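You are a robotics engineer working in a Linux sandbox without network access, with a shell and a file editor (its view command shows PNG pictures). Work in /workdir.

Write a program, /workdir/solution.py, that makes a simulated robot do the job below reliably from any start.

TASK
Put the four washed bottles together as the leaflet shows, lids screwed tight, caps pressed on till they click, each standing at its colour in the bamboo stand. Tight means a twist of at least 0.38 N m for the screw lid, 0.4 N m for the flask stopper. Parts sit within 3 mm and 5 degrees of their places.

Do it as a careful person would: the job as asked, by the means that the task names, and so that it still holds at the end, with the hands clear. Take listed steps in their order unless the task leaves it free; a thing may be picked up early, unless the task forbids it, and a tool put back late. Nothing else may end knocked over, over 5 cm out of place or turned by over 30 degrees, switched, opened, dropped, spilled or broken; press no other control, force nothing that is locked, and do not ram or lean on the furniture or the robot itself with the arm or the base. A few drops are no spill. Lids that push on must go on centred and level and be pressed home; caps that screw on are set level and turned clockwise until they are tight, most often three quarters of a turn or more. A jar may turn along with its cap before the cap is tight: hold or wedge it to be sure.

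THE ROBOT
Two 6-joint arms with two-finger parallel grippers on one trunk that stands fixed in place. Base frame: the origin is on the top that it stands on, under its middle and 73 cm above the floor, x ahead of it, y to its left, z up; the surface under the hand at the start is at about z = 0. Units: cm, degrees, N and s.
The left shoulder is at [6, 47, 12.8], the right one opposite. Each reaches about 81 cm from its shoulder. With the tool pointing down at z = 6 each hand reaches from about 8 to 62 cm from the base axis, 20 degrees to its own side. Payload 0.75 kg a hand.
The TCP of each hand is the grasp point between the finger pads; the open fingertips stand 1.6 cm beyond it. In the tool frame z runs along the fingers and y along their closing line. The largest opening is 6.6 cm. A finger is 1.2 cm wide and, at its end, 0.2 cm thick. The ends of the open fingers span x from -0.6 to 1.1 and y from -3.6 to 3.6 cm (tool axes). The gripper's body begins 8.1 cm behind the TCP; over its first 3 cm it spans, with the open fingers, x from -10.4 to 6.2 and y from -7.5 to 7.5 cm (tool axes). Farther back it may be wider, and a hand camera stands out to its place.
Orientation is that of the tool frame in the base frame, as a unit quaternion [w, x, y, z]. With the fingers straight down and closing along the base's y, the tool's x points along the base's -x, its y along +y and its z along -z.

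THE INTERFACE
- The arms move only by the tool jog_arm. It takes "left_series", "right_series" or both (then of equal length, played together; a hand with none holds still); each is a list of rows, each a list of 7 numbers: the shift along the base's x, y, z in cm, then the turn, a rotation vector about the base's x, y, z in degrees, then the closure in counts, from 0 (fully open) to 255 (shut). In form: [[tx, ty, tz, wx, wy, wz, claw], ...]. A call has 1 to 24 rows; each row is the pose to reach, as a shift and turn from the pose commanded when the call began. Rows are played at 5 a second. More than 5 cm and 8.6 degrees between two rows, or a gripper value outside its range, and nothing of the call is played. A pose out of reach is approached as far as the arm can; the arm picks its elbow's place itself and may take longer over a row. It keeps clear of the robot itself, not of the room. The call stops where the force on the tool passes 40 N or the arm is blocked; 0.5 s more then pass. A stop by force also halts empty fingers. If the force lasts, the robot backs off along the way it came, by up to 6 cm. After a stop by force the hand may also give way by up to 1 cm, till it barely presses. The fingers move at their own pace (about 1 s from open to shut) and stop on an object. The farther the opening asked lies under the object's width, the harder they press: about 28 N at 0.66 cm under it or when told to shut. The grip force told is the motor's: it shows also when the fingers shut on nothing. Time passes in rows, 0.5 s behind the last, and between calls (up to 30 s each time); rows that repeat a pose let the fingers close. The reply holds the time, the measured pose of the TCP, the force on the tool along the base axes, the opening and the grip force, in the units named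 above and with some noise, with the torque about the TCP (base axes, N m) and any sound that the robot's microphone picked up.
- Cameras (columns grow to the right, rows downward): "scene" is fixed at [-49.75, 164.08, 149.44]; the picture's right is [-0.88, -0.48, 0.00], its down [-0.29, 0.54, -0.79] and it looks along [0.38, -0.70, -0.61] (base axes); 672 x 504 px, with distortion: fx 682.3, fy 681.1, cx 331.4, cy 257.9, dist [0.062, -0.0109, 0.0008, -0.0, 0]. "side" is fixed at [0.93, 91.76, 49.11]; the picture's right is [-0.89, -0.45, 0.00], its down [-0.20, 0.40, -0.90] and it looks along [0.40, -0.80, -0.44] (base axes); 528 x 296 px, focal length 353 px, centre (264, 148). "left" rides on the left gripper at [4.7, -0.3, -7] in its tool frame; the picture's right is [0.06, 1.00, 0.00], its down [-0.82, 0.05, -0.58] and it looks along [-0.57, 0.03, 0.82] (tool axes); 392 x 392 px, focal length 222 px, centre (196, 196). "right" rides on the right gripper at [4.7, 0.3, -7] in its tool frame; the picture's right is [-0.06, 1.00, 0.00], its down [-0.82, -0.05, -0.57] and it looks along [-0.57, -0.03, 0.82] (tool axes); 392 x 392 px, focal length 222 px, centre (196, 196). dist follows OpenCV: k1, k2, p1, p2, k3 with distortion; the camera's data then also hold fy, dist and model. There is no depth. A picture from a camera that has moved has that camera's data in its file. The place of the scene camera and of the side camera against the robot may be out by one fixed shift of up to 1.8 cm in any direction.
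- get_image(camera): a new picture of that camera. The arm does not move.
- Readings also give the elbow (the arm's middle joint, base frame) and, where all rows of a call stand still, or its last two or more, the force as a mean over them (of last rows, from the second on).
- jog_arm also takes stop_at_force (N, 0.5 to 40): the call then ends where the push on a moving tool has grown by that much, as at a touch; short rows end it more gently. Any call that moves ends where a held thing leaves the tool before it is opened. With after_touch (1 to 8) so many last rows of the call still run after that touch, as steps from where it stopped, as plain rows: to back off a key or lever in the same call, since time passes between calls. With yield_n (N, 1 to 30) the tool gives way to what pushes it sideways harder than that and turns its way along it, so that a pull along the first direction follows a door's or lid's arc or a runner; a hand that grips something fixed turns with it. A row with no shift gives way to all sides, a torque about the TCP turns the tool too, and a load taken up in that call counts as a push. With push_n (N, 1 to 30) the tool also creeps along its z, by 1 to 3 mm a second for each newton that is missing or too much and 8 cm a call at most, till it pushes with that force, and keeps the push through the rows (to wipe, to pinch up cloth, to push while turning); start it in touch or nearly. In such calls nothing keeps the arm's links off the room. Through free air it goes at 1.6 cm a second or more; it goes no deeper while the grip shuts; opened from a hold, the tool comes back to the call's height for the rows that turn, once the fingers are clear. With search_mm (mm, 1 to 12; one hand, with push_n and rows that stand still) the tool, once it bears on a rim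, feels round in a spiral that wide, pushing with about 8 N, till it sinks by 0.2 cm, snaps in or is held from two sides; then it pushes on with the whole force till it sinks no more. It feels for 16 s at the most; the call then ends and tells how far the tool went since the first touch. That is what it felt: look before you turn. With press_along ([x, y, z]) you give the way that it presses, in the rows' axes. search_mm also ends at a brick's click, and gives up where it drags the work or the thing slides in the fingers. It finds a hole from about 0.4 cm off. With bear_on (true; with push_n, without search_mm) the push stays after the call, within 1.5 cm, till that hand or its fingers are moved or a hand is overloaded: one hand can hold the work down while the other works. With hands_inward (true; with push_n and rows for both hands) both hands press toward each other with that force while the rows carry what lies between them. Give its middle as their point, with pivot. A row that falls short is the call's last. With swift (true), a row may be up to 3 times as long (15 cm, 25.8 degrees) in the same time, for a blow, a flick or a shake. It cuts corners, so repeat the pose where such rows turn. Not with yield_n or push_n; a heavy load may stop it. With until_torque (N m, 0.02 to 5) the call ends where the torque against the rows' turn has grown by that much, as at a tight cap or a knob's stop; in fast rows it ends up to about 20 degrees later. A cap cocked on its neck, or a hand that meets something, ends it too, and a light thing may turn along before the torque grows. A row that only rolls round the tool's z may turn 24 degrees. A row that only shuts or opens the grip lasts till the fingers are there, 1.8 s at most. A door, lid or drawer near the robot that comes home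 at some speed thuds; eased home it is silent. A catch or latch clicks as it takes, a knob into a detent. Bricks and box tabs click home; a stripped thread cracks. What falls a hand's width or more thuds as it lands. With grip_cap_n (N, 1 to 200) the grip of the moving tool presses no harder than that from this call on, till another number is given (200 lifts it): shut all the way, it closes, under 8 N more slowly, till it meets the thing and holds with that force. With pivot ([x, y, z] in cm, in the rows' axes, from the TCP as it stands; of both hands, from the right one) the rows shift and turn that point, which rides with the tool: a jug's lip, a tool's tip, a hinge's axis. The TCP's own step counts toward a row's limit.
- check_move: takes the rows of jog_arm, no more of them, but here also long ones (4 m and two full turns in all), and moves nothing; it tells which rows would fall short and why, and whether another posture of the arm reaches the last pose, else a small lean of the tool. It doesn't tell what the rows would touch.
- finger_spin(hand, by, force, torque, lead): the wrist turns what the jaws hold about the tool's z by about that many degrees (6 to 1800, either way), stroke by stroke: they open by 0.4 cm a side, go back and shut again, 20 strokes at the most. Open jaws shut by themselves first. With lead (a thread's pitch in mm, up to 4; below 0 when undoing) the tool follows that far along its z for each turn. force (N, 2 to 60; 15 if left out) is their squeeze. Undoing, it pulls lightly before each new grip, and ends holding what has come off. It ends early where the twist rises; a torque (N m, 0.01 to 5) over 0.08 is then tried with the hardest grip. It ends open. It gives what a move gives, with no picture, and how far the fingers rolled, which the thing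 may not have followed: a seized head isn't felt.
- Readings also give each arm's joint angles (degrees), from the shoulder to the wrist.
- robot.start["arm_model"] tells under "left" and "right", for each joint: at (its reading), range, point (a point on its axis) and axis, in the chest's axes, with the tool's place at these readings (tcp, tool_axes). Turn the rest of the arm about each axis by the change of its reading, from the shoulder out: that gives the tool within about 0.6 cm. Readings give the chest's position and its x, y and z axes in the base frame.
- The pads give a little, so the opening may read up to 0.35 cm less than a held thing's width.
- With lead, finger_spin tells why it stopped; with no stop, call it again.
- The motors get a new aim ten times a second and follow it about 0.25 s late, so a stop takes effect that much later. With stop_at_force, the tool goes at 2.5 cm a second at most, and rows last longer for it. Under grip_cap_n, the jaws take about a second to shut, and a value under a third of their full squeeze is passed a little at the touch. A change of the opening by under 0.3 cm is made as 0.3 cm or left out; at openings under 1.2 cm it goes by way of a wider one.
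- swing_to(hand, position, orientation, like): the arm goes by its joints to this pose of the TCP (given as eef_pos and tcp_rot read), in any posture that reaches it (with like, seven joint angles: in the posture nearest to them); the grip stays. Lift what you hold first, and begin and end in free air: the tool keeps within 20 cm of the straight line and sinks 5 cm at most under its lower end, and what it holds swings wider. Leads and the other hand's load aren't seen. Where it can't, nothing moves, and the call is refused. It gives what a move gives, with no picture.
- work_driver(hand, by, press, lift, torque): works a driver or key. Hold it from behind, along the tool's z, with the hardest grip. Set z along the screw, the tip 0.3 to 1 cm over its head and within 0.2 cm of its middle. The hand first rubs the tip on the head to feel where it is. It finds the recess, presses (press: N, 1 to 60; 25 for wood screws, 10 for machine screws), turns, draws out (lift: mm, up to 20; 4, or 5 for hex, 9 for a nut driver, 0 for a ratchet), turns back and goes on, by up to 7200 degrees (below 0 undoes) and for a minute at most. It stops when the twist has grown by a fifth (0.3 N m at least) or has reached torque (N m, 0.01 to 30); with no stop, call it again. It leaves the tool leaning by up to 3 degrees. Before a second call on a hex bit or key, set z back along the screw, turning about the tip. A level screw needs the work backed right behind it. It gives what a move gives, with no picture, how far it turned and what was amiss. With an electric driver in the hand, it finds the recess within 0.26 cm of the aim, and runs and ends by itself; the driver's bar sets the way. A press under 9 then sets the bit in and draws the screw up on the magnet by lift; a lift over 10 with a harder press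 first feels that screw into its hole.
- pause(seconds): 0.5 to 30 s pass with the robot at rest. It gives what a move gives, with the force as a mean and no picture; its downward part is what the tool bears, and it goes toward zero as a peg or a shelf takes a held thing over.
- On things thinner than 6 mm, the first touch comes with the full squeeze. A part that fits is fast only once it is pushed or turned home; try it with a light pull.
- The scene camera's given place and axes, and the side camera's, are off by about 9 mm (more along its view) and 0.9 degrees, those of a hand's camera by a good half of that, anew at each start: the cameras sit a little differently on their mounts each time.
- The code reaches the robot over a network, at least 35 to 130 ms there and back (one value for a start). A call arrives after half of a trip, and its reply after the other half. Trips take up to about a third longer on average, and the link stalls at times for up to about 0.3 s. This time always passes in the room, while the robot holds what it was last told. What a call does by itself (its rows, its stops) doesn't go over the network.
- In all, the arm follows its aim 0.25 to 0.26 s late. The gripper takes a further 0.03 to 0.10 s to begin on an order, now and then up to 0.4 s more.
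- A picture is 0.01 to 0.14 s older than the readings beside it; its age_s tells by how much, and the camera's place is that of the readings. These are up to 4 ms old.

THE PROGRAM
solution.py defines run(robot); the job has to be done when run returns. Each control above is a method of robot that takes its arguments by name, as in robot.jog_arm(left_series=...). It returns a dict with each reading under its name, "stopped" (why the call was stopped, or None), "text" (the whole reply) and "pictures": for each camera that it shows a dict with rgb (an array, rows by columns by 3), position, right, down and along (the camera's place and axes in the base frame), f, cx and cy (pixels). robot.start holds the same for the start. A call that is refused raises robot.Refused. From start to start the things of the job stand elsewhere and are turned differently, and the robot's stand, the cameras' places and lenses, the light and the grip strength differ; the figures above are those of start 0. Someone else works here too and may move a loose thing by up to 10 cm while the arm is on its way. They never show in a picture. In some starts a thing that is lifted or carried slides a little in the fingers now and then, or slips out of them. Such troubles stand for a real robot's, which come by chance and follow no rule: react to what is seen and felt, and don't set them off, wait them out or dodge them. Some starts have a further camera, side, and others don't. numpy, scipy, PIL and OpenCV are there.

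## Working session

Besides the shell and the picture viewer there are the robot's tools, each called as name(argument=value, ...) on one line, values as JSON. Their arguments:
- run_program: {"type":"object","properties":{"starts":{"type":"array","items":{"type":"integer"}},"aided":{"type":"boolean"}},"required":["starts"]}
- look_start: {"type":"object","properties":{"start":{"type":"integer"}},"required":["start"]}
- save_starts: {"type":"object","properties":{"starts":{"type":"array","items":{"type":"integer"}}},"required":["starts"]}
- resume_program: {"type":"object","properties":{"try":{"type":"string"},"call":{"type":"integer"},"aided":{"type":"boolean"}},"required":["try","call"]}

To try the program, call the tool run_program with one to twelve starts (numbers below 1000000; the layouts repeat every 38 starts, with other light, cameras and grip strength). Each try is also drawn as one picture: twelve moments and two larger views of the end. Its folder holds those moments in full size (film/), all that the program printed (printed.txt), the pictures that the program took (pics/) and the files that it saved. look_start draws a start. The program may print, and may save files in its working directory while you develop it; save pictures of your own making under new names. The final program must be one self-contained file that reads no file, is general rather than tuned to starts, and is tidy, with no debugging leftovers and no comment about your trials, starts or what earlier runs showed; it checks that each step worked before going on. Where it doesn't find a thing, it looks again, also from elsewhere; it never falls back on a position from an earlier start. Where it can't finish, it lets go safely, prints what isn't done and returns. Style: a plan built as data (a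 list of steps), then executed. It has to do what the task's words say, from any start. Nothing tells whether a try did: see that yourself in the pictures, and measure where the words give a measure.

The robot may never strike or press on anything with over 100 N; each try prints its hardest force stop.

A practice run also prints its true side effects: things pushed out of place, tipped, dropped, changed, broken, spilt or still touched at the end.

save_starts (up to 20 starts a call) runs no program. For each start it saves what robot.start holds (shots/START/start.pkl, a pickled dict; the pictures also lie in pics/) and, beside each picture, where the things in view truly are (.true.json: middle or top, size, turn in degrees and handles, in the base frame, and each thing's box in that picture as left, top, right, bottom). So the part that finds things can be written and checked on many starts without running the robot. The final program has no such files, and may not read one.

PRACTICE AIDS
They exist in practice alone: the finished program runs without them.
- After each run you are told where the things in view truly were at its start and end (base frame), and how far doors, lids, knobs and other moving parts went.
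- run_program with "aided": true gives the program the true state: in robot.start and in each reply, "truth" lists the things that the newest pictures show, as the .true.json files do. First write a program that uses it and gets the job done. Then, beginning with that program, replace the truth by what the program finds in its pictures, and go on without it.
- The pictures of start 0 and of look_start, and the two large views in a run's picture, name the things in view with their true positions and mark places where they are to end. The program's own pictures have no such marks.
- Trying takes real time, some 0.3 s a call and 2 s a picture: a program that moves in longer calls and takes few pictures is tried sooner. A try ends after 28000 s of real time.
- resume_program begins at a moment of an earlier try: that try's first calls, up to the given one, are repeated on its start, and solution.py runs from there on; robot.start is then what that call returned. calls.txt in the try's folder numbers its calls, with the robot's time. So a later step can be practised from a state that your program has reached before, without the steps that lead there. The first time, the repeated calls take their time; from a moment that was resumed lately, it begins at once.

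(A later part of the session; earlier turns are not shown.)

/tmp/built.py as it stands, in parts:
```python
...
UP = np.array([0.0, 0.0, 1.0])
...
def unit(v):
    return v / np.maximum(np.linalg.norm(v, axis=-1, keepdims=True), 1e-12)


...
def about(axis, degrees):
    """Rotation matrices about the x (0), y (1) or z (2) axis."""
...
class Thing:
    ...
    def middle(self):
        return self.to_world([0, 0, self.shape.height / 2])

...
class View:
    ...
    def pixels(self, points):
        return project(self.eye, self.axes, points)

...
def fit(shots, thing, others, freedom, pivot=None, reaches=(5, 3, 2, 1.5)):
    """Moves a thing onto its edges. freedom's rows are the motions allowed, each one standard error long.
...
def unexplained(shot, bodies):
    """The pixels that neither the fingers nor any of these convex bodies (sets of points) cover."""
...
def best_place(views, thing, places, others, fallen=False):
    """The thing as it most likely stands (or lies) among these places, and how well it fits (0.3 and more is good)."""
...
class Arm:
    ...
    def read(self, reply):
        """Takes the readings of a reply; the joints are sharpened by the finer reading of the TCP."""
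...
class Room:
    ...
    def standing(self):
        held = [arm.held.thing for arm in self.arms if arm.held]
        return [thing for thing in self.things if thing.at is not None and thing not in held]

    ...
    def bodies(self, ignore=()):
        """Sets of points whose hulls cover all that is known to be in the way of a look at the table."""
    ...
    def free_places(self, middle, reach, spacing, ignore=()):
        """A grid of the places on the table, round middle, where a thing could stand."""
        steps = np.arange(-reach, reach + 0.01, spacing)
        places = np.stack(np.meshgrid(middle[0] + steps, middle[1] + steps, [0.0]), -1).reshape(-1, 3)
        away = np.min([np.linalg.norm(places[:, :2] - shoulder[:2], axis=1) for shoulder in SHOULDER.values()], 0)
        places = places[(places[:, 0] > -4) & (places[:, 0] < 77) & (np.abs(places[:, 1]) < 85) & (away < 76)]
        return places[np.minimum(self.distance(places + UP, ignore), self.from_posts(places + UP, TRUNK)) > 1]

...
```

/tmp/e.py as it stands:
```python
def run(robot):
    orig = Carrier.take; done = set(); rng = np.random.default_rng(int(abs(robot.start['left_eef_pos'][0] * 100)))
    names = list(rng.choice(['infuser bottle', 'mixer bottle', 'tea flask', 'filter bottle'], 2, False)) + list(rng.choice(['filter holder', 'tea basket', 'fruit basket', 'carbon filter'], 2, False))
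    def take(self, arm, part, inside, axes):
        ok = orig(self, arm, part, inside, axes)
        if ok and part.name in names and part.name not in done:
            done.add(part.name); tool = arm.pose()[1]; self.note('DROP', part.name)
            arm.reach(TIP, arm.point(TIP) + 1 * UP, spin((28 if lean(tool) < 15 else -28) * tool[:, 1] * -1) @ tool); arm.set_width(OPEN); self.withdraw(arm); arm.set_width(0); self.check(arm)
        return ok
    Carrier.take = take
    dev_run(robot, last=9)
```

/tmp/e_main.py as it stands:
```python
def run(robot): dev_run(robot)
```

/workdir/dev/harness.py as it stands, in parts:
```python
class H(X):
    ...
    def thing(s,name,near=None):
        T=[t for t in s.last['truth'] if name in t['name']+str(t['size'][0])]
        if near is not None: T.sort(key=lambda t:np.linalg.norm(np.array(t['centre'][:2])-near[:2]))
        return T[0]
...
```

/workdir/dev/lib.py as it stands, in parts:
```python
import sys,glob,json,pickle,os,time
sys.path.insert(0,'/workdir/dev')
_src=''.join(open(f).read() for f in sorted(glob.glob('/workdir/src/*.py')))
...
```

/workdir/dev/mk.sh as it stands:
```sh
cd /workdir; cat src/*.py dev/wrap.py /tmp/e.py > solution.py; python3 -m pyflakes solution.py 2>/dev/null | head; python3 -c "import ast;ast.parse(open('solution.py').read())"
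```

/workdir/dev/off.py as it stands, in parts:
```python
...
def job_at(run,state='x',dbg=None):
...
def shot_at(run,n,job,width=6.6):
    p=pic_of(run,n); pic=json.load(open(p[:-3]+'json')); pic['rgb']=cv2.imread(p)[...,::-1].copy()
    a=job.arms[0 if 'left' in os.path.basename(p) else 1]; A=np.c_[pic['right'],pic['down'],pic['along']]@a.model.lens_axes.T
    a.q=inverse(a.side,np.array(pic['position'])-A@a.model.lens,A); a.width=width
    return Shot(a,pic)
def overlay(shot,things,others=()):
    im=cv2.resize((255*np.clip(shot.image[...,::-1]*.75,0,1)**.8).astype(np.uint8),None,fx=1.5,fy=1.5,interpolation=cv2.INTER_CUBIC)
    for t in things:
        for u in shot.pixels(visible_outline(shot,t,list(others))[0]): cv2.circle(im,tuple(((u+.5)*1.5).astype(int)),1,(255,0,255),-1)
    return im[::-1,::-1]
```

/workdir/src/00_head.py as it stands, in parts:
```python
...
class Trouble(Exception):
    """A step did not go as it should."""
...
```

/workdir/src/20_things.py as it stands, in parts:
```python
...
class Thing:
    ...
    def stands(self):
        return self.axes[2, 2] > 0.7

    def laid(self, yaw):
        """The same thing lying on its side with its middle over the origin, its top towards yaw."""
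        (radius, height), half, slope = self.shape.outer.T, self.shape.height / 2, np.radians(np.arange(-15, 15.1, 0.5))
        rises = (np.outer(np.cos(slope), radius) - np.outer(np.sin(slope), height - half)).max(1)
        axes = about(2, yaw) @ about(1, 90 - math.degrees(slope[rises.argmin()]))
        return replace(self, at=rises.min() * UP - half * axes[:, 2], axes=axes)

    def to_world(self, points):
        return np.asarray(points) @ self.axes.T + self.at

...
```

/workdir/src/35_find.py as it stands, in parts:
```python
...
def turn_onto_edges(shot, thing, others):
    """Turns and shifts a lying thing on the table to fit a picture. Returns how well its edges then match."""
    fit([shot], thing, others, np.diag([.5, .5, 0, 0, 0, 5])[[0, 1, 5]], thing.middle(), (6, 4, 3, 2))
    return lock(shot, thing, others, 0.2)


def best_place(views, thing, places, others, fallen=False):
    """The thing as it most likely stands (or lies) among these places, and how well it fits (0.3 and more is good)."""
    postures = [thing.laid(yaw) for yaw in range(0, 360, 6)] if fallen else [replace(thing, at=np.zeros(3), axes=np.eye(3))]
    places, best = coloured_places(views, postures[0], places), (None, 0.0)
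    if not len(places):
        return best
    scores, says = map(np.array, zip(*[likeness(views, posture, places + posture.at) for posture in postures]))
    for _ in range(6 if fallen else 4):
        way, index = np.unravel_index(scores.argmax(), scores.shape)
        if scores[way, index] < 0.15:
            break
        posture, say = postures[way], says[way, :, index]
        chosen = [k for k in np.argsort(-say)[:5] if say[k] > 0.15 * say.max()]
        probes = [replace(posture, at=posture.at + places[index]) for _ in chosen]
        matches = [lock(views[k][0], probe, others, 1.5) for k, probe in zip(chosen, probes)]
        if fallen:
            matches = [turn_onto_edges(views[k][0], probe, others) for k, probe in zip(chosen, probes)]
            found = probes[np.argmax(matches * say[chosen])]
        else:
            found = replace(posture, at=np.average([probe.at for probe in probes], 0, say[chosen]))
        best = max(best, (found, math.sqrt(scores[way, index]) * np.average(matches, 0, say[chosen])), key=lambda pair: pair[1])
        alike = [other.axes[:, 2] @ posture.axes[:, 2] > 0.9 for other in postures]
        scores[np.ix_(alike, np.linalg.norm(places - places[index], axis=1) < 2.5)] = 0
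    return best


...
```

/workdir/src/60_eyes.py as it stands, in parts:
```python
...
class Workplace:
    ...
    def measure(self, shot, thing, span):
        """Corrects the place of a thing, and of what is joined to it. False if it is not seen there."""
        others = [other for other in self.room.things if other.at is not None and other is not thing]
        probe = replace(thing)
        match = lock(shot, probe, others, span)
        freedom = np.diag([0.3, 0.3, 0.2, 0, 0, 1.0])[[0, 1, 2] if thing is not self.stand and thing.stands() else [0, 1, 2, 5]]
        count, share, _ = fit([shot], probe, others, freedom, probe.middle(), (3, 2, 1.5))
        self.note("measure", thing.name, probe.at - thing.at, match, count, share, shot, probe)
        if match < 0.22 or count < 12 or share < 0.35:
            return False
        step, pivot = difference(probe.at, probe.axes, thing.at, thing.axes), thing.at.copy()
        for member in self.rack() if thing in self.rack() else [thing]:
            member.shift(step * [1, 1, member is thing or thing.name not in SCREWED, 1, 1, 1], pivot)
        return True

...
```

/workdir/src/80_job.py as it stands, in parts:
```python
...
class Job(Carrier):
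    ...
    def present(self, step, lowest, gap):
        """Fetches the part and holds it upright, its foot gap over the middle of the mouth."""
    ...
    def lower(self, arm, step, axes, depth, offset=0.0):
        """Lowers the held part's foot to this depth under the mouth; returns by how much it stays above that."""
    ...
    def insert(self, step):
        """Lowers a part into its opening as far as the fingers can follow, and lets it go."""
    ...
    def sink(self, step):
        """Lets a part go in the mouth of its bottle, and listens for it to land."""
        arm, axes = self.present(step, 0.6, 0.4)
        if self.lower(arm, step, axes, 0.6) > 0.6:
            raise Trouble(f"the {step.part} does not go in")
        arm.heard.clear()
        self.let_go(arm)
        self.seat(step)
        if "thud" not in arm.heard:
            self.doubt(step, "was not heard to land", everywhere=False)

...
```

run_program(starts=[49,50,51,52,53,54], aided=true)

```text
start 49: the program ran to its end; ended at 582 s after 431 calls; force stops 0; side effects: wb basket is still touched; picture: runs/034_start49/film.png
truly, at the start (base frame, cm): bamboo bottle stand middle [43.3, 11.1, 1.7], turned 80.0 degrees; infuser bottle middle [44.9, 37.9, 8.0], turned -15.0 degrees; fruit basket middle [41.9, -13.4, 4.9], turned 97.0 degrees; pip sieve middle [26.4, 7.9, 1.3], turned 58.0 degrees; mixer bottle middle [52.0, -27.7, 7.5], turned 108.0 degrees; wire mixing ball middle [29.9, 18.3, 1.8], turned 174.0 degrees; strainer middle [43.3, -30.5, 1.3], turned -35.0 degrees; tea flask middle [66.8, 50.0, 8.3], turned -132.0 degrees; tea basket middle [31.1, 39.2, 3.6], turned 142.0 degrees; filter bottle middle [56.1, -18.6, 8.5], turned 37.0 degrees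; filter holder middle [55.3, 51.6, 4.1], turned -45.0 degrees; carbon filter middle [28.5, -27.4, 2.6], turned -174.0 degrees; screw lid middle [32.4, -15.8, 2.3], turned 13.0 degrees; spout cap middle [31.1, 27.4, 1.0], turned -131.0 degrees; screw lid middle [20.9, 44.4, 2.2], turned -55.0 degrees; spout cap middle [20.0, 10.3, 1.0], turned 71.0 degrees
truly, at the end (base frame, cm): bamboo bottle stand middle [43.3, 11.1, 1.7], turned 80.0 degrees; infuser bottle middle [40.2, -3.2, 9.1], turned -58.0 degrees; fruit basket middle [34.1, -1.0, 23.7], turned -56.0 degrees; pip sieve middle [26.4, 7.9, 1.3], turned 58.0 degrees; mixer bottle middle [41.9, 4.5, 9.8], turned 154.0 degrees; wire mixing ball middle [42.2, 6.8, 4.9], turned -169.0 degrees; strainer middle [43.2, -30.6, 1.3], turned -34.0 degrees; tea flask middle [43.7, 15.6, 9.1], turned -171.0 degrees; tea basket middle [43.6, 15.5, 14.9], turned 122.0 degrees; filter bottle middle [45.2, 24.5, 9.3], turned 117.0 degrees; filter holder middle [45.2, 24.5, 14.9], turned -90.0 degrees; carbon filter middle [28.5, -27.4, 2.6], turned -174.0 degrees; screw lid middle [32.4, -15.8, 2.3], turned 13.0 degrees; spout cap middle [31.1, 27.4, 1.0], turned -131.0 degrees; screw lid middle [20.9, 44.4, 2.2], turned -55.0 degrees; spout cap middle [20.0, 10.3, 1.0], turned 71.0 degrees
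Trouble: the tea flask slipped out of the fingers.
Trouble: the filter bottle slipped out of the fingers.
Trouble: the fruit basket slipped out of the fingers.
Trouble: the infuser bottle is not seen at its place.
Trouble: the infuser bottle is not seen at its place.
Trouble: the infuser bottle is not seen at its place.
Trouble: the infuser bottle is not seen at its place.
Trouble: the infuser bottle is not seen at its place.
428 tep.part}")
<run_path>.Trouble: gave up on the fruit basket

start 50: the program ran to its end; ended at 892 s after 640 calls; force stops 0; side effects: none; picture: runs/034_start50/film.png
truly, at the start (base frame, cm): bamboo bottle stand middle [42.1, 3.0, 1.7], turned -98.0 degrees; infuser bottle middle [54.8, 38.4, 8.0], turned 9.0 degrees; fruit basket middle [36.8, -23.1, 4.9], turned 99.0 degrees; pip sieve middle [23.8, 5.7, 1.3], turned 73.0 degrees; mixer bottle middle [53.4, -42.6, 7.5], turned 6.0 degrees; wire mixing ball middle [30.1, 42.7, 1.8], turned 37.0 degrees; strainer middle [35.9, -36.1, 1.3], turned -93.0 degrees; tea flask middle [64.3, 39.6, 8.3], turned 56.0 degrees; tea basket middle [11.5, 32.1, 3.6], turned -66.0 degrees; filter bottle middle [50.5, -25.1, 8.5], turned 43.0 degrees; filter holder middle [14.2, 13.1, 4.1], turned -116.0 degrees; carbon filter middle [16.7, -36.0, 2.6], turned -98.0 degrees; screw lid middle [27.6, -23.2, 2.3], turned -68.0 degrees; spout cap middle [21.2, 14.5, 1.0], turned -116.0 degrees; screw lid middle [40.1, 43.6, 2.2], turned 150.0 degrees; spout cap middle [22.1, -3.8, 1.0], turned 95.0 degrees
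truly, at the end (base frame, cm): bamboo bottle stand middle [42.1, 3.0, 1.7], turned -98.0 degrees; infuser bottle middle [44.2, 16.3, 8.8], turned -34.0 degrees; fruit basket middle [36.8, -23.1, 4.9], turned 99.0 degrees; pip sieve middle [23.8, 5.7, 1.3], turned 73.0 degrees; mixer bottle middle [43.0, 7.6, 8.3], turned 57.0 degrees; wire mixing ball middle [29.9, 42.6, 1.8], turned 39.0 degrees; strainer middle [35.9, -36.1, 1.3], turned -93.0 degrees; tea flask middle [41.7, -1.4, 9.1], turned 10.0 degrees; tea basket middle [7.7, 32.8, 1.8], turned -96.0 degrees; filter bottle middle [40.5, -10.6, 9.3], turned 64.0 degrees; filter holder middle [40.5, -10.6, 14.9], turned -150.0 degrees; carbon filter middle [16.7, -36.0, 2.6], turned -98.0 degrees; screw lid middle [27.6, -23.2, 2.3], turned -68.0 degrees; spout cap middle [21.2, 14.5, 1.0], turned -116.0 degrees; screw lid middle [34.0, 45.4, 2.2], turned -168.0 degrees; spout cap middle [22.1, -3.8, 1.0], turned 95.0 degrees
Trouble: the infuser bottle slipped out of the fingers.
Trouble: the tea flask slipped out of the fingers.
Trouble: the tea basket slipped out of the fingers.
Trouble: the tea basket was not found.
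Trouble: the tea basket was not found.
Trouble: the tea basket was not found.
Trouble: the tea basket was not found.
Trouble: the tea basket was not found.
637 {step.part}")
<run_path>.Trouble: gave up on the tea basket

start 51: the program ran to its end; ended at 480 s after 332 calls; force stops 0; side effects: none; picture: runs/034_start51/film.png
truly, at the start (base frame, cm): bamboo bottle stand middle [43.9, 13.6, 1.7], turned -95.0 degrees; infuser bottle middle [45.8, 39.9, 8.0], turned -158.0 degrees; fruit basket middle [45.0, -31.6, 4.9], turned 131.0 degrees; pip sieve middle [32.8, 21.0, 1.3], turned -25.0 degrees; mixer bottle middle [58.8, -22.1, 7.5], turned -7.0 degrees; wire mixing ball middle [45.5, 50.7, 1.8], turned -9.0 degrees; strainer middle [29.3, -24.0, 1.3], turned 55.0 degrees; tea flask middle [58.4, 47.3, 8.3], turned -137.0 degrees; tea basket middle [14.9, 21.5, 3.6], turned -129.0 degrees; filter bottle middle [55.6, -13.7, 8.5], turned 174.0 degrees; filter holder middle [27.3, 60.7, 4.1], turned -175.0 degrees; carbon filter middle [27.1, -33.8, 2.6], turned -5.0 degrees; screw lid middle [31.4, -11.2, 2.3], turned -123.0 degrees; spout cap middle [23.3, 31.3, 1.0], turned 23.0 degrees; screw lid middle [32.3, 42.3, 2.2], turned 31.0 degrees; spout cap middle [22.1, -2.8, 1.0], turned 141.0 degrees
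truly, at the end (base frame, cm): bamboo bottle stand middle [43.9, 13.6, 1.7], turned -95.0 degrees; infuser bottle middle [40.1, 40.9, 4.1], turned -114.0 degrees; fruit basket middle [45.0, -31.6, 4.9], turned 131.0 degrees; pip sieve middle [32.8, 21.0, 1.3], turned -25.0 degrees; mixer bottle middle [58.8, -22.1, 7.5], turned -7.0 degrees; wire mixing ball middle [45.5, 50.7, 1.8], turned -9.0 degrees; strainer middle [29.3, -24.0, 1.3], turned 55.0 degrees; tea flask middle [58.4, 47.3, 8.3], turned -137.0 degrees; tea basket middle [14.9, 21.5, 3.6], turned -129.0 degrees; filter bottle middle [55.6, -13.7, 8.5], turned 174.0 degrees; filter holder middle [27.3, 60.7, 4.1], turned -175.0 degrees; carbon filter middle [27.1, -33.8, 2.6], turned -5.0 degrees; screw lid middle [31.4, -11.2, 2.3], turned -123.0 degrees; spout cap middle [23.3, 31.3, 1.0], turned 23.0 degrees; screw lid middle [30.4, 42.6, 2.2], turned 31.0 degrees; spout cap middle [22.1, -2.8, 1.0], turned 141.0 degrees
Trouble: the infuser bottle slipped out of the fingers.
Trouble: the infuser bottle could not be taken.
Trouble: the infuser bottle could not be taken.
Trouble: the infuser bottle could not be taken.
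Trouble: the infuser bottle could not be taken.
Trouble: the infuser bottle could not be taken.
329 p.part}")
<run_path>.Trouble: gave up on the infuser bottle

start 52: the program ran to its end; ended at 872 s after 642 calls; force stops 0; side effects: none; picture: runs/034_start52/film.png
truly, at the start (base frame, cm): bamboo bottle stand middle [30.8, 2.5, 1.7], turned -89.0 degrees; infuser bottle middle [45.3, 33.1, 8.0], turned -95.0 degrees; fruit basket middle [2.2, -21.5, 4.9], turned -160.0 degrees; pip sieve middle [8.9, 6.5, 1.3], turned 46.0 degrees; mixer bottle middle [49.3, -26.7, 7.5], turned 155.0 degrees; wire mixing ball middle [1.9, 31.2, 1.8], turned -27.0 degrees; strainer middle [22.5, -35.4, 1.3], turned -94.0 degrees; tea flask middle [29.2, 28.0, 8.3], turned 159.0 degrees; tea basket middle [18.8, 3.8, 3.6], turned 135.0 degrees; filter bottle middle [31.9, -23.6, 8.5], turned -147.0 degrees; filter holder middle [50.8, 52.2, 4.1], turned -163.0 degrees; carbon filter middle [9.4, -13.6, 2.6], turned -102.0 degrees; screw lid middle [22.3, -25.8, 2.3], turned -24.0 degrees; spout cap middle [16.0, 15.9, 1.0], turned -94.0 degrees; screw lid middle [3.8, 21.0, 2.2], turned 140.0 degrees; spout cap middle [15.6, -3.7, 1.0], turned -65.0 degrees
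truly, at the end (base frame, cm): bamboo bottle stand middle [30.8, 2.5, 1.7], turned -89.0 degrees; infuser bottle middle [30.7, 16.0, 8.8], turned 35.0 degrees; fruit basket middle [2.2, -21.5, 4.9], turned -160.0 degrees; pip sieve middle [8.9, 6.5, 1.3], turned 46.0 degrees; mixer bottle middle [31.0, 6.9, 8.3], turned -165.0 degrees; wire mixing ball middle [1.9, 31.2, 1.8], turned -27.0 degrees; strainer middle [21.0, -41.0, 1.3], turned -65.0 degrees; tea flask middle [31.2, -2.1, 9.1], turned 136.0 degrees; tea basket middle [19.6, 7.3, 1.8], turned 160.0 degrees; filter bottle middle [31.2, -11.1, 9.3], turned 170.0 degrees; filter holder middle [31.3, -11.0, 14.9], turned 126.0 degrees; carbon filter middle [9.4, -13.6, 2.6], turned -102.0 degrees; screw lid middle [17.7, -22.7, 2.3], turned -57.0 degrees; spout cap middle [16.0, 15.9, 1.0], turned -94.0 degrees; screw lid middle [3.8, 21.0, 2.2], turned 140.0 degrees; spout cap middle [15.6, -3.7, 1.0], turned -65.0 degrees
Trouble: the infuser bottle slipped out of the fingers.
Trouble: the filter bottle slipped out of the fingers.
Trouble: the tea basket slipped out of the fingers.
Trouble: the tea basket was not found.
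Trouble: the tea basket was not found.
Trouble: the tea basket was not found.
Trouble: the tea basket was not found.
Trouble: the tea basket was not found.
639 {step.part}")
<run_path>.Trouble: gave up on the tea basket

start 53: the program ran to its end; ended at 624 s after 453 calls; force stops 0; side effects: none; picture: runs/034_start53/film.png
truly, at the start (base frame, cm): bamboo bottle stand middle [39.5, -5.0, 1.7], turned -90.0 degrees; infuser bottle middle [45.3, 27.0, 8.0], turned -102.0 degrees; fruit basket middle [6.0, -23.1, 4.9], turned -125.0 degrees; pip sieve middle [48.1, -18.8, 1.3], turned 10.0 degrees; mixer bottle middle [41.6, -50.2, 7.5], turned 149.0 degrees; wire mixing ball middle [18.9, 4.6, 1.8], turned -112.0 degrees; strainer middle [48.7, -33.7, 1.3], turned -172.0 degrees; tea flask middle [45.3, 36.3, 8.3], turned 70.0 degrees; tea basket middle [32.3, 42.6, 3.6], turned 51.0 degrees; filter bottle middle [57.1, -37.5, 8.5], turned -110.0 degrees; filter holder middle [26.3, 4.7, 4.1], turned -87.0 degrees; carbon filter middle [27.7, -45.9, 2.6], turned -117.0 degrees; screw lid middle [39.3, -30.8, 2.3], turned -78.0 degrees; spout cap middle [24.3, 16.5, 1.0], turned 30.0 degrees; screw lid middle [46.0, 19.1, 2.2], turned 92.0 degrees; spout cap middle [24.9, -14.7, 1.0], turned -148.0 degrees
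truly, at the end (base frame, cm): bamboo bottle stand middle [39.5, -5.0, 1.7], turned -90.0 degrees; infuser bottle middle [39.8, 8.6, 8.8], turned -127.0 degrees; fruit basket middle [39.7, 8.6, 13.2], turned -62.0 degrees; pip sieve middle [48.1, -18.8, 1.3], turned 10.0 degrees; mixer bottle middle [39.7, -0.4, 8.3], turned -153.0 degrees; wire mixing ball middle [39.2, -0.8, 3.0], turned -165.0 degrees; strainer middle [48.7, -33.7, 1.3], turned -172.0 degrees; tea flask middle [39.8, -9.4, 9.1], turned -84.0 degrees; tea basket middle [39.7, -9.4, 14.9], turned 2.0 degrees; filter bottle middle [39.8, -18.5, 9.3], turned -80.0 degrees; filter holder middle [39.7, -18.6, 14.9], turned -115.0 degrees; carbon filter middle [39.7, -18.5, 18.0], turned 58.0 degrees; screw lid middle [39.3, -30.8, 2.3], turned -78.0 degrees; spout cap middle [24.3, 16.5, 1.0], turned 30.0 degrees; screw lid middle [46.0, 19.1, 2.2], turned 92.0 degrees; spout cap middle [24.9, -14.7, 1.0], turned -148.0 degrees
Trouble: the infuser bottle slipped out of the fingers.
Trouble: the infuser bottle slipped out of the fingers.
Trouble: the tea flask slipped out of the fingers.
Trouble: the filter holder slipped out of the fingers.
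Trouble: the carbon filter slipped out of the fingers.

start 54: the program ran to its end; ended at 932 s after 706 calls; force stops 0; side effects: none; picture: runs/034_start54/film.png
truly, at the start (base frame, cm): bamboo bottle stand middle [37.7, 6.5, 1.7], turned -86.0 degrees; infuser bottle middle [50.2, 34.4, 8.0], turned -86.0 degrees; fruit basket middle [52.5, -38.0, 4.9], turned -172.0 degrees; pip sieve middle [24.4, 6.9, 1.3], turned -47.0 degrees; mixer bottle middle [42.4, -28.0, 7.5], turned -133.0 degrees; wire mixing ball middle [27.3, 31.8, 1.8], turned -101.0 degrees; strainer middle [43.6, -43.2, 1.3], turned 81.0 degrees; tea flask middle [64.1, 40.8, 8.3], turned 169.0 degrees; tea basket middle [38.4, 32.5, 3.6], turned 34.0 degrees; filter bottle middle [54.6, -24.6, 8.5], turned 175.0 degrees; filter holder middle [50.0, 55.3, 4.1], turned -12.0 degrees; carbon filter middle [48.1, 1.6, 2.6], turned 166.0 degrees; screw lid middle [28.7, -25.1, 2.3], turned 175.0 degrees; spout cap middle [21.4, 22.5, 1.0], turned 60.0 degrees; screw lid middle [15.7, 31.2, 2.2], turned -110.0 degrees; spout cap middle [22.7, -3.0, 1.0], turned -162.0 degrees
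truly, at the end (base frame, cm): bamboo bottle stand middle [37.7, 6.5, 1.7], turned -86.0 degrees; infuser bottle middle [37.2, 20.0, 8.8], turned -112.0 degrees; fruit basket middle [52.5, -38.0, 4.9], turned -172.0 degrees; pip sieve middle [24.4, 6.9, 1.3], turned -47.0 degrees; mixer bottle middle [37.7, 10.9, 8.3], turned 85.0 degrees; wire mixing ball middle [27.3, 31.8, 1.8], turned -101.0 degrees; strainer middle [43.6, -43.2, 1.3], turned 81.0 degrees; tea flask middle [38.3, 2.0, 9.1], turned 120.0 degrees; tea basket middle [40.6, 31.5, 1.8], turned 60.0 degrees; filter bottle middle [38.8, -6.9, 9.3], turned -157.0 degrees; filter holder middle [38.8, -6.9, 14.9], turned -81.0 degrees; carbon filter middle [48.1, 1.6, 2.6], turned 166.0 degrees; screw lid middle [28.7, -25.1, 2.3], turned 175.0 degrees; spout cap middle [21.4, 22.5, 1.0], turned 60.0 degrees; screw lid middle [15.7, 31.2, 2.2], turned -110.0 degrees; spout cap middle [22.7, -3.0, 1.0], turned -162.0 degrees
Trouble: the mixer bottle slipped out of the fingers.
Trouble: the tea flask slipped out of the fingers.
Trouble: the tea basket slipped out of the fingers.
Trouble: the tea basket was not found.
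Trouble: the tea basket was not found.
Trouble: the tea basket was not found.
Trouble: the tea basket was not found.
Trouble: the tea basket was not found.
703 {step.part}")
<run_path>.Trouble: gave up on the tea basket
```

```bash
cd /workdir/runs/034_start49; awk '/STEP wire ball/{f=1} f' notes.txt | cut -c1-150 | head -32; n=$(awk '/lower wire ball/{print $1}' notes.txt); awk -v n=$n '$1>=n-7 && $1<=n+8' log.txt | cut -c1-170
```

```text
 257  329.9 STEP wire ball
 257  329.9 plan wire ball 1.21 left 16.00 None
 260  333.8 measure wire ball [0.07 -0.12 0.09] 0.53 22.41 0.77 | true [-0.09 -0.23 -0.09] tilt 0 yaw 174.0
 264  337.1 measure wire ball [0.16 -0.10 -0.01] 0.54 31.24 0.84 | true [-0.24 -0.13 -0.07] tilt 0 yaw 174.0
 265  338.9 gripped wire ball 3.55 3.67 [-0.06 0.03 0.03]
 267  340.2 held wire ball [0.12 0.01 -0.13] [-0.01 5.89 0.00] 0.83 | true [-0.19 -0.21 -0.06] tilt 1 yaw 173.0
 269  343.2 held wire ball [0.04 -0.01 -0.04] [-0.01 -0.05 0.00] 0.80 | true [-0.27 -0.39 -0.14] tilt 6 yaw 176.0
 269  343.2 measure mixer bottle [0.23 -0.23 0.01] 0.50 77.68 0.66 | true [-0.16 -0.47 -0.01] tilt 0 yaw 141.0
 272  345.2 held wire ball [0.05 -0.00 -0.06] [-0.00 -0.07 0.00] 0.74 | true [-0.22 -0.46 -0.15] tilt 6 yaw 176.0
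 272  345.2 measure mixer bottle [-0.05 0.06 -0.05] 0.45 77.58 0.65 | true [-0.11 -0.53 0.04] tilt 0 yaw 141.0
 274  347.3 lower wire ball [-0.04 0.06 -0.18] [1.80 -2.40 3.40]
   ! 275 None heard: thud
== state 07 call 276 cpu 22
 276  354.4 STEP fruit basket
 276  354.4 plan fruit basket 3.89 right 32.00 None
 279  361.8 measure fruit basket [-0.03 0.06 0.05] 0.60 127.30 0.82 | true [-0.29 -0.53 0.00] tilt 0 yaw 97.0
 282  364.5 measure fruit basket [0.02 0.01 -0.00] 0.57 167.08 0.78 | true [-0.31 -0.54 0.00] tilt 0 yaw 97.0
 283  366.4 gripped fruit basket 4.56 4.70 [-0.03 -0.08 -0.05]
 285  367.7 held fruit basket [-0.23 0.02 0.01] [-0.17 -0.57 0.10] 0.85 | true [-0.32 -0.54 0.00] tilt 1 yaw 98.0
 285  367.7 DROP fruit basket
 289  374.4 TROUBLE the fruit basket slipped out of the fingers
 295  385.5 measure stand [-0.15 0.05 0.02] 0.56 65.16 0.79 | true [0.01 -0.47 -0.02] tilt 0 yaw 80.0
 298  392.2 search fruit basket [43.57 -23.96 1.68] [0.97 -0.22 0.08] 0.36
 298  392.2 righting fruit basket 5.35 right [0.00 0.00 5.63] [-0.20 0.05 -0.98] [46.00 -44.50 0.00] [0.00 0.00 1.00] [0.96 0.00 -0.28]
 301  397.4 measure fruit basket [-0.01 -0.05 -0.14] 0.48 137.16 0.87 | true [-0.47 -0.41 0.18] tilt 86 yaw 89.0
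 304  400.1 measure fruit basket [-0.04 -0.02 0.03] 0.47 108.49 0.73 | true [-0.44 -0.42 0.15] tilt 86 yaw 89.0
 305  402.0 gripped fruit basket 3.78 3.97 [-0.06 -0.01 -0.11]
 307  403.3 held fruit basket [0.03 -0.01 -0.13] [-0.03 0.27 -0.01] 0.75 | true [-0.40 -0.42 0.08] tilt 85 yaw 89.0
 309  408.3 held fruit basket [0.05 0.04 -0.05] [-0.09 0.25 0.30] 0.85 | true [-0.63 -0.41 -0.22] tilt 0 yaw 160.0
 311  411.0 set down fruit basket [46.01 -44.75 0.30] 0.11
 314  413.9 measure fruit basket [0.08 -0.05 0.05] 0.19 63.85 0.48 | true [-0.69 -0.40 0.00] tilt 0 yaw 160.0
 316  418.4 search fruit basket [45.98 -44.90 0.00] [0.00 0.00 1.00] 0.58
268 t343.2 jog_arm left rows 10 {} p [41.81, 6.84, 20.43] F [-6.0, 6.7, -3.3] T [-0.09, -0.1, 0.02] w 3.55 None 
270 t344.1 jog_arm left rows 1 {} p [42.11, 6.37, 19.76] F [0.6, -1.7, 2.7] T [0.15, 0.06, 0.01] w 3.55 None 
271 t345.2 jog_arm left rows 2 {} p [42.1, 6.42, 18.92] F [5.7, -6.3, 2.0] T [0.21, 0.06, -0.02] w 3.55 None 
273 t346.1 jog_arm left rows 1 {} p [42.07, 6.54, 18.74] F [-0.2, -0.2, -1.5] T [-0.15, -0.08, 0.0] w 3.55 None 
274 t347.3 jog_arm left rows 3 {} p [42.04, 6.56, 17.66] F [1.8, -2.4, 3.4] T [0.15, 0.1, -0.03] w 3.55 None 
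275 t352.9 jog_arm left rows 1 {} p [42.08, 6.49, 17.63] F [3.0, -3.1, 6.6] T [0.18, 0.08, 0.01] w 3.93 None heard: thud
276 t354.4 jog_arm left rows 5 {} p [41.53, 7.34, 22.48] F [0.0, 0.1, -4.2] T [-0.13, -0.09, -0.02] w 3.95 None 
277 t358.2 jog_arm left rows 16 {} p [24.29, 46.74, 33.44] F [4.3, -1.6, 3.2] T [0.0, -0.14, -0.01] w 5.84 None 
278 t361.8 jog_arm right rows 15 {} p [40.69, -14.61, 13.67] F [0.3, 0.2, 2.1] T [-0.12, 0.17, -0.01] w 6.57 None 
280 t363.1 jog_arm right rows 3 {} p [41.22, -14.06, 11.26] F [0.4, 1.0, 2.9] T [-0.17, 0.11, -0.01] w 6.57 None 
281 t364.5 jog_arm right rows 4 {} p [41.56, -13.62, 9.05] F [0.8, 0.2, 2.6] T [-0.12, 0.16, -0.06] w 6.57 None 
```

```bash
cd /workdir/runs; for s in 50 52 54; do grep "search tea basket" 034_start$s/notes.txt | sed -n 2,6p | cut -c1-120; grep -o "('tea basket[^)]*)" 034_start$s/truth.txt | tail -1; done; cd 034_start51; awk '/DROP/{f=1} f' notes.txt | cut -c1-190 | head -12; grep -o "('infuser[^)]*)" truth.txt | tail -1
```

```text
 270  385.1 search tea basket [9.69 33.32 0.00] [0.00 0.00 1.00] 0.09
 285  404.4 search tea basket [5.98 34.96 0.00] [0.00 0.00 1.00] 0.17
 301  425.3 search tea basket [3.43 5.00 0.00] [0.00 0.00 1.00] 0.08
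 321  452.9 search tea basket [6.41 32.87 0.00] [0.00 0.00 1.00] 0.09
 341  479.5 search tea basket [66.40 -39.85 0.00] [0.00 0.00 1.00] 0.10
('tea basket', [7.7, 32.8, 1.8], [4.1, 4.1, 7.2], 84, -96.0)
 260  365.7 search tea basket [19.04 9.24 0.00] [0.00 0.00 1.00] 0.12
 262  368.0 search tea basket [19.06 8.97 0.00] [0.00 0.00 1.00] 0.09
 264  371.3 search tea basket [6.09 -15.85 0.00] [0.00 0.00 1.00] 0.11
 267  380.2 search tea basket [6.09 -15.85 0.00] [0.00 0.00 1.00] 0.11
 269  382.8 search tea basket [6.09 -15.85 0.00] [0.00 0.00 1.00] 0.11
('tea basket', [19.6, 7.3, 1.8], [4.1, 4.1, 7.2], 84, 160.0)
 243  323.5 search tea basket [38.37 32.64 0.00] [0.00 0.00 1.00] 0.16
 245  325.9 search tea basket [38.62 32.76 0.00] [0.00 0.00 1.00] 0.15
 247  329.2 search tea basket [38.62 33.06 0.00] [0.00 0.00 1.00] 0.14
 262  347.2 search tea basket [38.77 32.70 0.00] [0.00 0.00 1.00] 0.12
 278  366.6 search tea basket [3.75 5.21 0.00] [0.00 0.00 1.00] 0.09
('tea basket', [40.6, 31.5, 1.8], [4.1, 4.1, 7.2], 84, 60.0)
 103  130.2 DROP infuser bottle
 107  137.1 TROUBLE the infuser bottle slipped out of the fingers
 111  142.6 measure stand [-0.02 0.02 0.02] 0.79 238.98 0.95 | true [-0.63 -0.35 -0.02] tilt 0 yaw -95.0
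 113  145.1 search infuser bottle [48.64 40.05 2.84] [-0.99 0.14 0.00] 0.37
 113  145.1 righting infuser bottle 5.14 left [0.00 0.00 9.28] [0.40 -0.06 -0.91] [5.00 13.50 0.00] [0.00 0.00 1.00] [-0.16 -0.90 -0.41]
 115  149.2 measure infuser bottle [-0.19 -0.08 -0.01] 0.20 41.10 0.27 | true [-0.44 -0.26 1.27] tilt 80 yaw -114.0
 117  151.8 search infuser bottle [35.55 42.19 0.00] [0.00 0.00 1.00] 0.09
 119  154.1 search infuser bottle [48.36 39.97 2.84] [-0.99 0.15 0.00] 0.35
 119  154.1 righting infuser bottle 5.10 left [0.00 0.00 9.28] [0.40 -0.06 -0.91] [5.00 13.50 0.00] [0.00 0.00 1.00] [-0.16 -0.90 -0.41]
 121  158.2 measure infuser bottle [0.02 -0.03 0.03] 0.23 42.19 0.28 | true [-0.37 -0.32 1.23] tilt 80 yaw -114.0
 123  160.7 search infuser bottle [48.34 39.96 2.84] [-0.99 0.16 0.00] 0.32
 123  160.7 righting infuser bottle 5.10 left [0.00 0.00 9.28] [0.40 -0.06 -0.91] [5.00 13.50 0.00] [0.00 0.00 1.00] [-0.16 -0.90 -0.41]
('infuser bottle', [40.1, 40.9, 4.1], [5.6, 5.6, 16.0], 80, -114.0)
```

```bash
cd /workdir; cat > /tmp/t1.py <<'E'
import sys; sys.path.insert(0,'/workdir/dev')
from off import *
ims=[]
for s,ns,near in ((52,(260,262),[19,5,0]),(54,(243,245),[39,32,0]),(50,(270,),[10,32,0])):
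    run=f'/workdir/runs/034_start{s}'
    job=job_at(f'034_start{s}','05'); part=job.parts['tea basket']; part.at=None
    shots=[shot_at(run,n,job) for n in ns]; bodies=job.room.bodies()
    views=[(x,unexplained(x,bodies)) for x in shots]
    th,q=best_place(views,part,job.room.free_places(near,20,.7),job.room.standing(),True)
    print(s,q,th and th.middle(),th and th.axes[:,2])
    x=shots[0]; u=x.pixels(np.array(near)+UP*2); im=overlay(x,[th] if th else []); t=cv2.resize(x.tints['plain'],None,fx=1.5,fy=1.5)[::-1,::-1]
    c=(588-u*1.5).astype(int).clip(110,478); cut=lambda a:a[c[1]-110:c[1]+110,c[0]-110:c[0]+110]
    ims.append(np.vstack([cut(im),cv2.cvtColor(cut(t).copy(),cv2.COLOR_GRAY2BGR)]))
ims.append(cv2.resize(cv2.imread('/workdir/runs/034_start51/dbg/0115_measure.jpg'),(440,440)))
cv2.imwrite('/tmp/m.png',cv2.resize(np.hstack(ims),None,fx=1.3,fy=1.3))
E
python3 /tmp/t1.py
```

```text
52 0.16607206244675363 [ 19.43   7.51   1.77] [ 0.26  0.96  0.11]
54 0.1315000841239294 [ 41.33  32.59   1.77] [ 0.92 -0.37  0.11]
50 0.1423320741927748 [  7.45  32.78   1.77] [-0.98  0.18  0.11]
```

View /tmp/m.png

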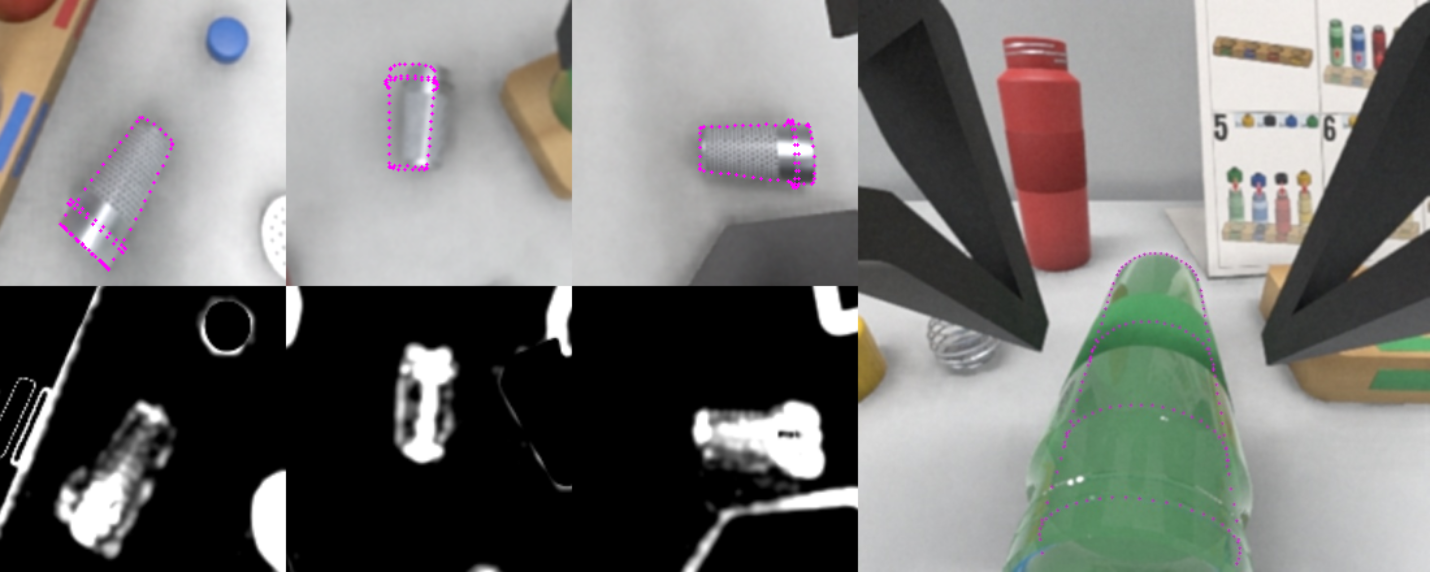

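```bash
cd /workdir; python3 - <<'E'
def sub(f,a,b):
    s=open(f).read(); assert s.count(a)==1,(f,a,s.count(a)); open(f,'w').write(s.replace(a,b))
def between(f,a,b,new):
    s=open(f).read(); i=s.index(a); j=s.index(b,i) if b else len(s); open(f,'w').write(s[:i]+new+s[j:])
between('src/20_things.py',"    def laid(self","    def to_world",'''    def laid(self, yaw, propped=0):
        """The same thing lying on its side with its middle over the origin, its top towards yaw and raised by some degrees."""
        (radius, height), half, slope = self.shape.outer.T, self.shape.height / 2, np.arange(-15, 45)
        rises = (np.outer(np.cos(np.radians(slope)), radius) - np.outer(np.sin(np.radians(slope)), height - half)).max(1)
        rest = rises[:31].argmin() + propped
        axes = about(2, yaw) @ about(1, 90 - slope[rest])
        return replace(self, at=rises[rest] * UP - half * axes[:, 2], axes=axes)

    def swings(self, yaw, pitch):
        """The turns, as rows for a fit, that a thing is free to make while it lies."""
        return np.array([[0, 0, 0, 0, 0, yaw], [0, 0, 0, *unit(np.cross(self.axes[:, 2], UP)) * pitch]])

''')
f='src/35_find.py'
sub(f,"fit([shot], thing, others, np.diag([.5, .5, 0, 0, 0, 5])[[0, 1, 5]], thing.middle(), (6, 4, 3, 2))","fit([shot], thing, others, np.vstack([np.eye(6)[:2] / 2, thing.swings(5, 2)]), reaches=(6, 4, 3, 2))")
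sub(f,'''    postures = [thing.laid(yaw) for yaw in range(0, 360, 6)] if fallen else [replace(thing, at=np.zeros(3), axes=np.eye(3))]
''','''    postures = [replace(thing, at=np.zeros(3), axes=np.eye(3))]
    if fallen:
        postures = [thing.laid(yaw, propped) for propped in (0, 9, 18) for yaw in range(0, 360, 6)]
''')
sub(f,"range(6 if fallen else 4)","range(12 if fallen else 4)")
sub(f,"alike = [other.axes[:, 2] @ posture.axes[:, 2] > 0.9 for other in postures]","alike = [(np.abs(other.axes[:, 2] - posture.axes[:, 2]) < [0.4, 0.4, 0.05]).all() for other in postures]")
sub('src/60_eyes.py','''        freedom = np.diag([0.3, 0.3, 0.2, 0, 0, 1.0])[[0, 1, 2] if thing is not self.stand and thing.stands() else [0, 1, 2, 5]]
''','''        freedom = np.diag([0.3, 0.3, 0.2, 0, 0, 1.0])[[0, 1, 2, 5] if thing is self.stand else [0, 1, 2]]
        if not thing.stands():
            freedom = np.vstack([freedom, thing.swings(2, 2)])
''')
f='src/80_job.py'
sub(f,'''        arm, axes = self.present(step, 0.6, 0.4)
        if self.lower(arm, step, axes, 0.6) > 0.6:
            raise Trouble(f"the {step.part} does not go in")
        arm.heard.clear()''','''        arm, axes = self.present(step, 0, 0.4)
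        self.lower(arm, step, axes, 0)
        arm.heard.clear()''')
sub(f,"Lets a part go in the mouth","Lets a part go at the mouth")
E
cat > /tmp/t1.py <<'E'
import sys; sys.path.insert(0,'/workdir/dev')
from off import *
import lib
def ridges2(image,c):
    right, down = (cv2.Sobel(image, cv2.CV_32F, *way, scale=0.25) for way in ((1, 0), (0, 1)))
    xx, xy, yy = (right * right).sum(2), (right * down).sum(2), (down * down).sum(2)
    power = xx + yy + 1e-9
    weight = power / cv2.dilate(power, np.ones((3, 3), np.uint8)) / (power + c ** 2)
    return np.dstack([(xx - yy) * weight, 2 * xy * weight])
for s,st,name,ns,near in ((52,'05','tea basket',(260,262,264),[19,5,0]),(54,'05','tea basket',(243,245,247),[39,32,0]),(50,'05','tea basket',(268,270),[10,32,0]),(51,'00','infuser bottle',(113,),[45,40,0]),(51,'00','infuser bottle',(117,119),[45,40,0])):
  run=f'/workdir/runs/034_start{s}'
  job=job_at(f'034_start{s}',st); part=job.parts[name]; part.at=None
  shots=[shot_at(run,n,job) for n in ns]; bodies=job.room.bodies()
  views=[(x,unexplained(x,bodies)) for x in shots]
  for c in (.06,.03,.02) if 'tea' in name else (.06,):
    for x in shots: x.ridges=ridges2(x.image,c)
    P=job.room.free_places(near,20,.7); t=time.time()
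    th,q=best_place(views,part,P,job.room.standing(),True); t=time.time()-t
    q0=best_place(views,part,P,job.room.standing())[1]
    qf=best_place(views,part,P[np.linalg.norm(P-th.middle(),axis=1)>7],job.room.standing(),True)[1]
    print(s,c,f'{q:.2f} stand {q0:.2f} false {qf:.2f}',th.middle(),th.axes[:,2],round(t,1))
E
python3 /tmp/t1.py
```

```text
52 0.06 0.15 stand 0.10 false 0.11 [ 19.48   7.48   2.05] [ 0.24  0.95  0.21] 0.8
52 0.03 0.15 stand 0.13 false 0.13 [ 19.48   7.48   2.05] [ 0.24  0.95  0.21] 0.8
52 0.02 0.16 stand 0.14 false 0.14 [ 19.48   7.48   2.05] [ 0.24  0.95  0.21] 0.8
54 0.06 0.15 stand 0.13 false 0.00 [ 40.72  31.54   2.63] [ 0.83 -0.39  0.39] 0.7
54 0.03 0.18 stand 0.18 false 0.00 [ 40.72  31.54   2.65] [ 0.83 -0.39  0.39] 0.8
54 0.02 0.18 stand 0.20 false 0.00 [ 42.28  32.08   2.74] [ 0.83 -0.36  0.42] 0.8
50 0.06 0.15 stand 0.11 false 0.07 [  7.44  32.76   1.72] [-0.98  0.18  0.11] 0.3
50 0.03 0.16 stand 0.14 false 0.09 [  7.44  32.76   1.72] [-0.98  0.18  0.11] 0.4
50 0.02 0.16 stand 0.16 false 0.11 [  7.44  32.76   1.72] [-0.98  0.18  0.11] 0.4
51 0.06 0.57 stand 0.10 false 0.23 [ 40.44  41.24   4.45] [-0.96  0.15  0.23] 0.3
51 0.06 0.36 stand 0.08 false 0.17 [ 40.57  41.19   4.09] [-0.97  0.16  0.17] 0.7
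```

```bash
cd /workdir; cat > dev/verdict.py <<'E'
import sys,glob,ast,re,numpy as np
EXP={'infuser bottle':(-13.5,8.8),'mixer bottle':(-4.5,8.3),'tea flask':(4.5,9.05),'filter bottle':(13.5,9.3),'filter holder':(13.5,14.9),'tea basket':(4.5,14.9),'fruit basket':(-13.5,13.15),
'carbon filter':(13.5,18.0),'strainer':(-4.5,15.7),'pip sieve':(-13.5,18.35),'lid5.4':(13.5,18.85),'lid5.6':(-13.5,17.85),'lid5.8':(-4.5,16.75),'stopper':(4.5,17.5),'cup':(4.5,17.75),'cap0':(-13.5,19.6),'cap1':(-4.5,18.4),'cap3':(13.5,20.6),'ball':(-4.5,3.0)}
for run in sorted(glob.glob(f'/workdir/runs/{sys.argv[1]}_start*'),key=lambda p:int(p.split('start')[1])):
    L={}; 
    for l in open(run+'/truth.txt'):
        n,T=ast.literal_eval(l)
        for name,c,s,t,y in T:
            if c is None: continue
            if 'stand' in name: S=(np.array(c),y); S0=L.setdefault('S0',S)
        for name,c,s,t,y in T:
            if c is None or 'stand' in name: continue
            a=np.radians(S[1]); d=np.array(c[:2])-S[0][:2]; p=(d[0]*np.cos(a)+d[1]*np.sin(a),-d[0]*np.sin(a)+d[1]*np.cos(a)-.31,c[2])
            k=name
            if name=='screw lid': k=f'lid{s[0]}'
            if 'ball' in name: k='ball'
            if 'stopper' in name: k='stopper'
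            if 'cup' in name: k='cup'
            if name=='spout cap': k=f'cap{round((p[0]+13.5)/9)}' if p[2]>10 and abs(p[1])<1.5 else 'x'
            L[k]=(p,t,n)
    bad=[];worst=0
    for k,(x,z) in EXP.items():
        if k not in L: bad.append(k+':unseen'); continue
        p,t,n=L[k]; e=np.hypot(p[0]-x,p[1])
        if k=='ball': e=max(e-.7,0); t=0; p=(0,0,z if abs(p[2]-z)<.4 else p[2])
        if e>.4 or abs(p[2]-z)>.16 or t>2: bad.append(f'{k}:{e:.2f},{p[2]-z:+.2f},{t}@{n}')
    N=open(run+'/notes.txt').read()
    st=f"stand {np.linalg.norm(S[0]-S0[0]):.1f}/{S[1]-S0[1]:.0f}"
    tw=[max(map(float,re.findall(r'twist \S+ (\S+)',b))or[0],default=0) for b in re.split('STEP',N) if 'twist' in b]
    print(run.split('start')[1],'OK' if not bad else bad,st,'tw',tw,'rounds',len(re.findall(r'twist 9.60',N)),'snaps',len(re.findall('snap|click',N)),'thuds',len(re.findall('thud',N)),'tips',sum('press' in b and b.count('press')>0 and len(re.findall(r'press \w+ \w+ 8 ',b))>1 for b in re.split('STEP',N)),'searches',len(re.findall('search',N.split('== state 00')[-1])))
E
python3 dev/verdict.py 032; cp /tmp/e_main.py /tmp/e.py; sh dev/mk.sh
```

```text
0 ['pip sieve:10.86,-17.05,0@843', 'lid5.4:unseen', 'stopper:unseen', 'cup:unseen', 'cap3:unseen'] stand 0.0/0 tw [0.77, 0.87, 0.68, 1.19] rounds 4 snaps 4 thuds 2 tips 0 searches 1
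1 ['lid5.4:unseen', 'stopper:unseen', 'cup:unseen', 'cap0:unseen', 'cap3:unseen'] stand 0.0/0 tw [0.74, 0.93, 0.79, 0.77] rounds 4 snaps 3 thuds 1 tips 0 searches 5
2 ['lid5.4:unseen', 'stopper:unseen', 'cup:unseen', 'cap3:unseen'] stand 0.1/0 tw [0.79, 0.86, 0.72, 0.67] rounds 8 snaps 4 thuds 0 tips 0 searches 11
3 ['lid5.4:unseen', 'stopper:unseen', 'cup:unseen', 'cap3:unseen'] stand 0.0/0 tw [0.77, 0.68, 0.79, 0.68] rounds 5 snaps 4 thuds 1 tips 0 searches 1
4 ['lid5.4:unseen', 'stopper:unseen', 'cup:unseen', 'cap3:unseen'] stand 0.1/0 tw [0.68, 0.83, 0.71, 0.7] rounds 4 snaps 4 thuds 1 tips 0 searches 0
5 ['lid5.4:unseen', 'stopper:unseen', 'cup:unseen', 'cap3:unseen'] stand 0.0/0 tw [0.88, 0.68, 0.69, 0.78] rounds 5 snaps 4 thuds 1 tips 0 searches 1
6 ['lid5.4:unseen', 'stopper:unseen', 'cup:unseen', 'cap3:unseen'] stand 0.4/-1 tw [0.67, 0.79, 0.69, 0.67] rounds 9 snaps 4 thuds 1 tips 0 searches 0
8 ['lid5.4:unseen', 'stopper:unseen', 'cup:unseen', 'cap3:unseen'] stand 0.1/0 tw [0.74, 0.87, 0.68, 0.82] rounds 4 snaps 4 thuds 1 tips 0 searches 0
9 ['filter bottle:22.71,-6.60,90@560', 'filter holder:54.48,-10.80,0@560', 'tea basket:22.33,-11.30,0@560', 'fruit basket:22.73,-8.25,0@560', 'carbon filter:33.23,-15.40,0@560', 'strainer:38.66,-14.40,0@560', 'pip sieve:30.73,-17.05,0@560', 'lid5.4:unseen', 'lid5.6:37.57,-15.55,0@560', 'lid5.8:21.47,-14.55,0@560', 'stopper:unseen', 'cup:unseen', 'cap0:unseen', 'cap1:unseen', 'cap3:unseen', 'ball:25.60,-1.20,0@560'] stand 0.0/0 tw [] rounds 0 snaps 0 thuds 0 tips 0 searches 25
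10 ['lid5.4:unseen', 'stopper:unseen', 'cup:unseen', 'cap3:unseen'] stand 0.0/0 tw [0.74, 0.71, 0.69, 0.71] rounds 4 snaps 4 thuds 1 tips 1 searches 1
```

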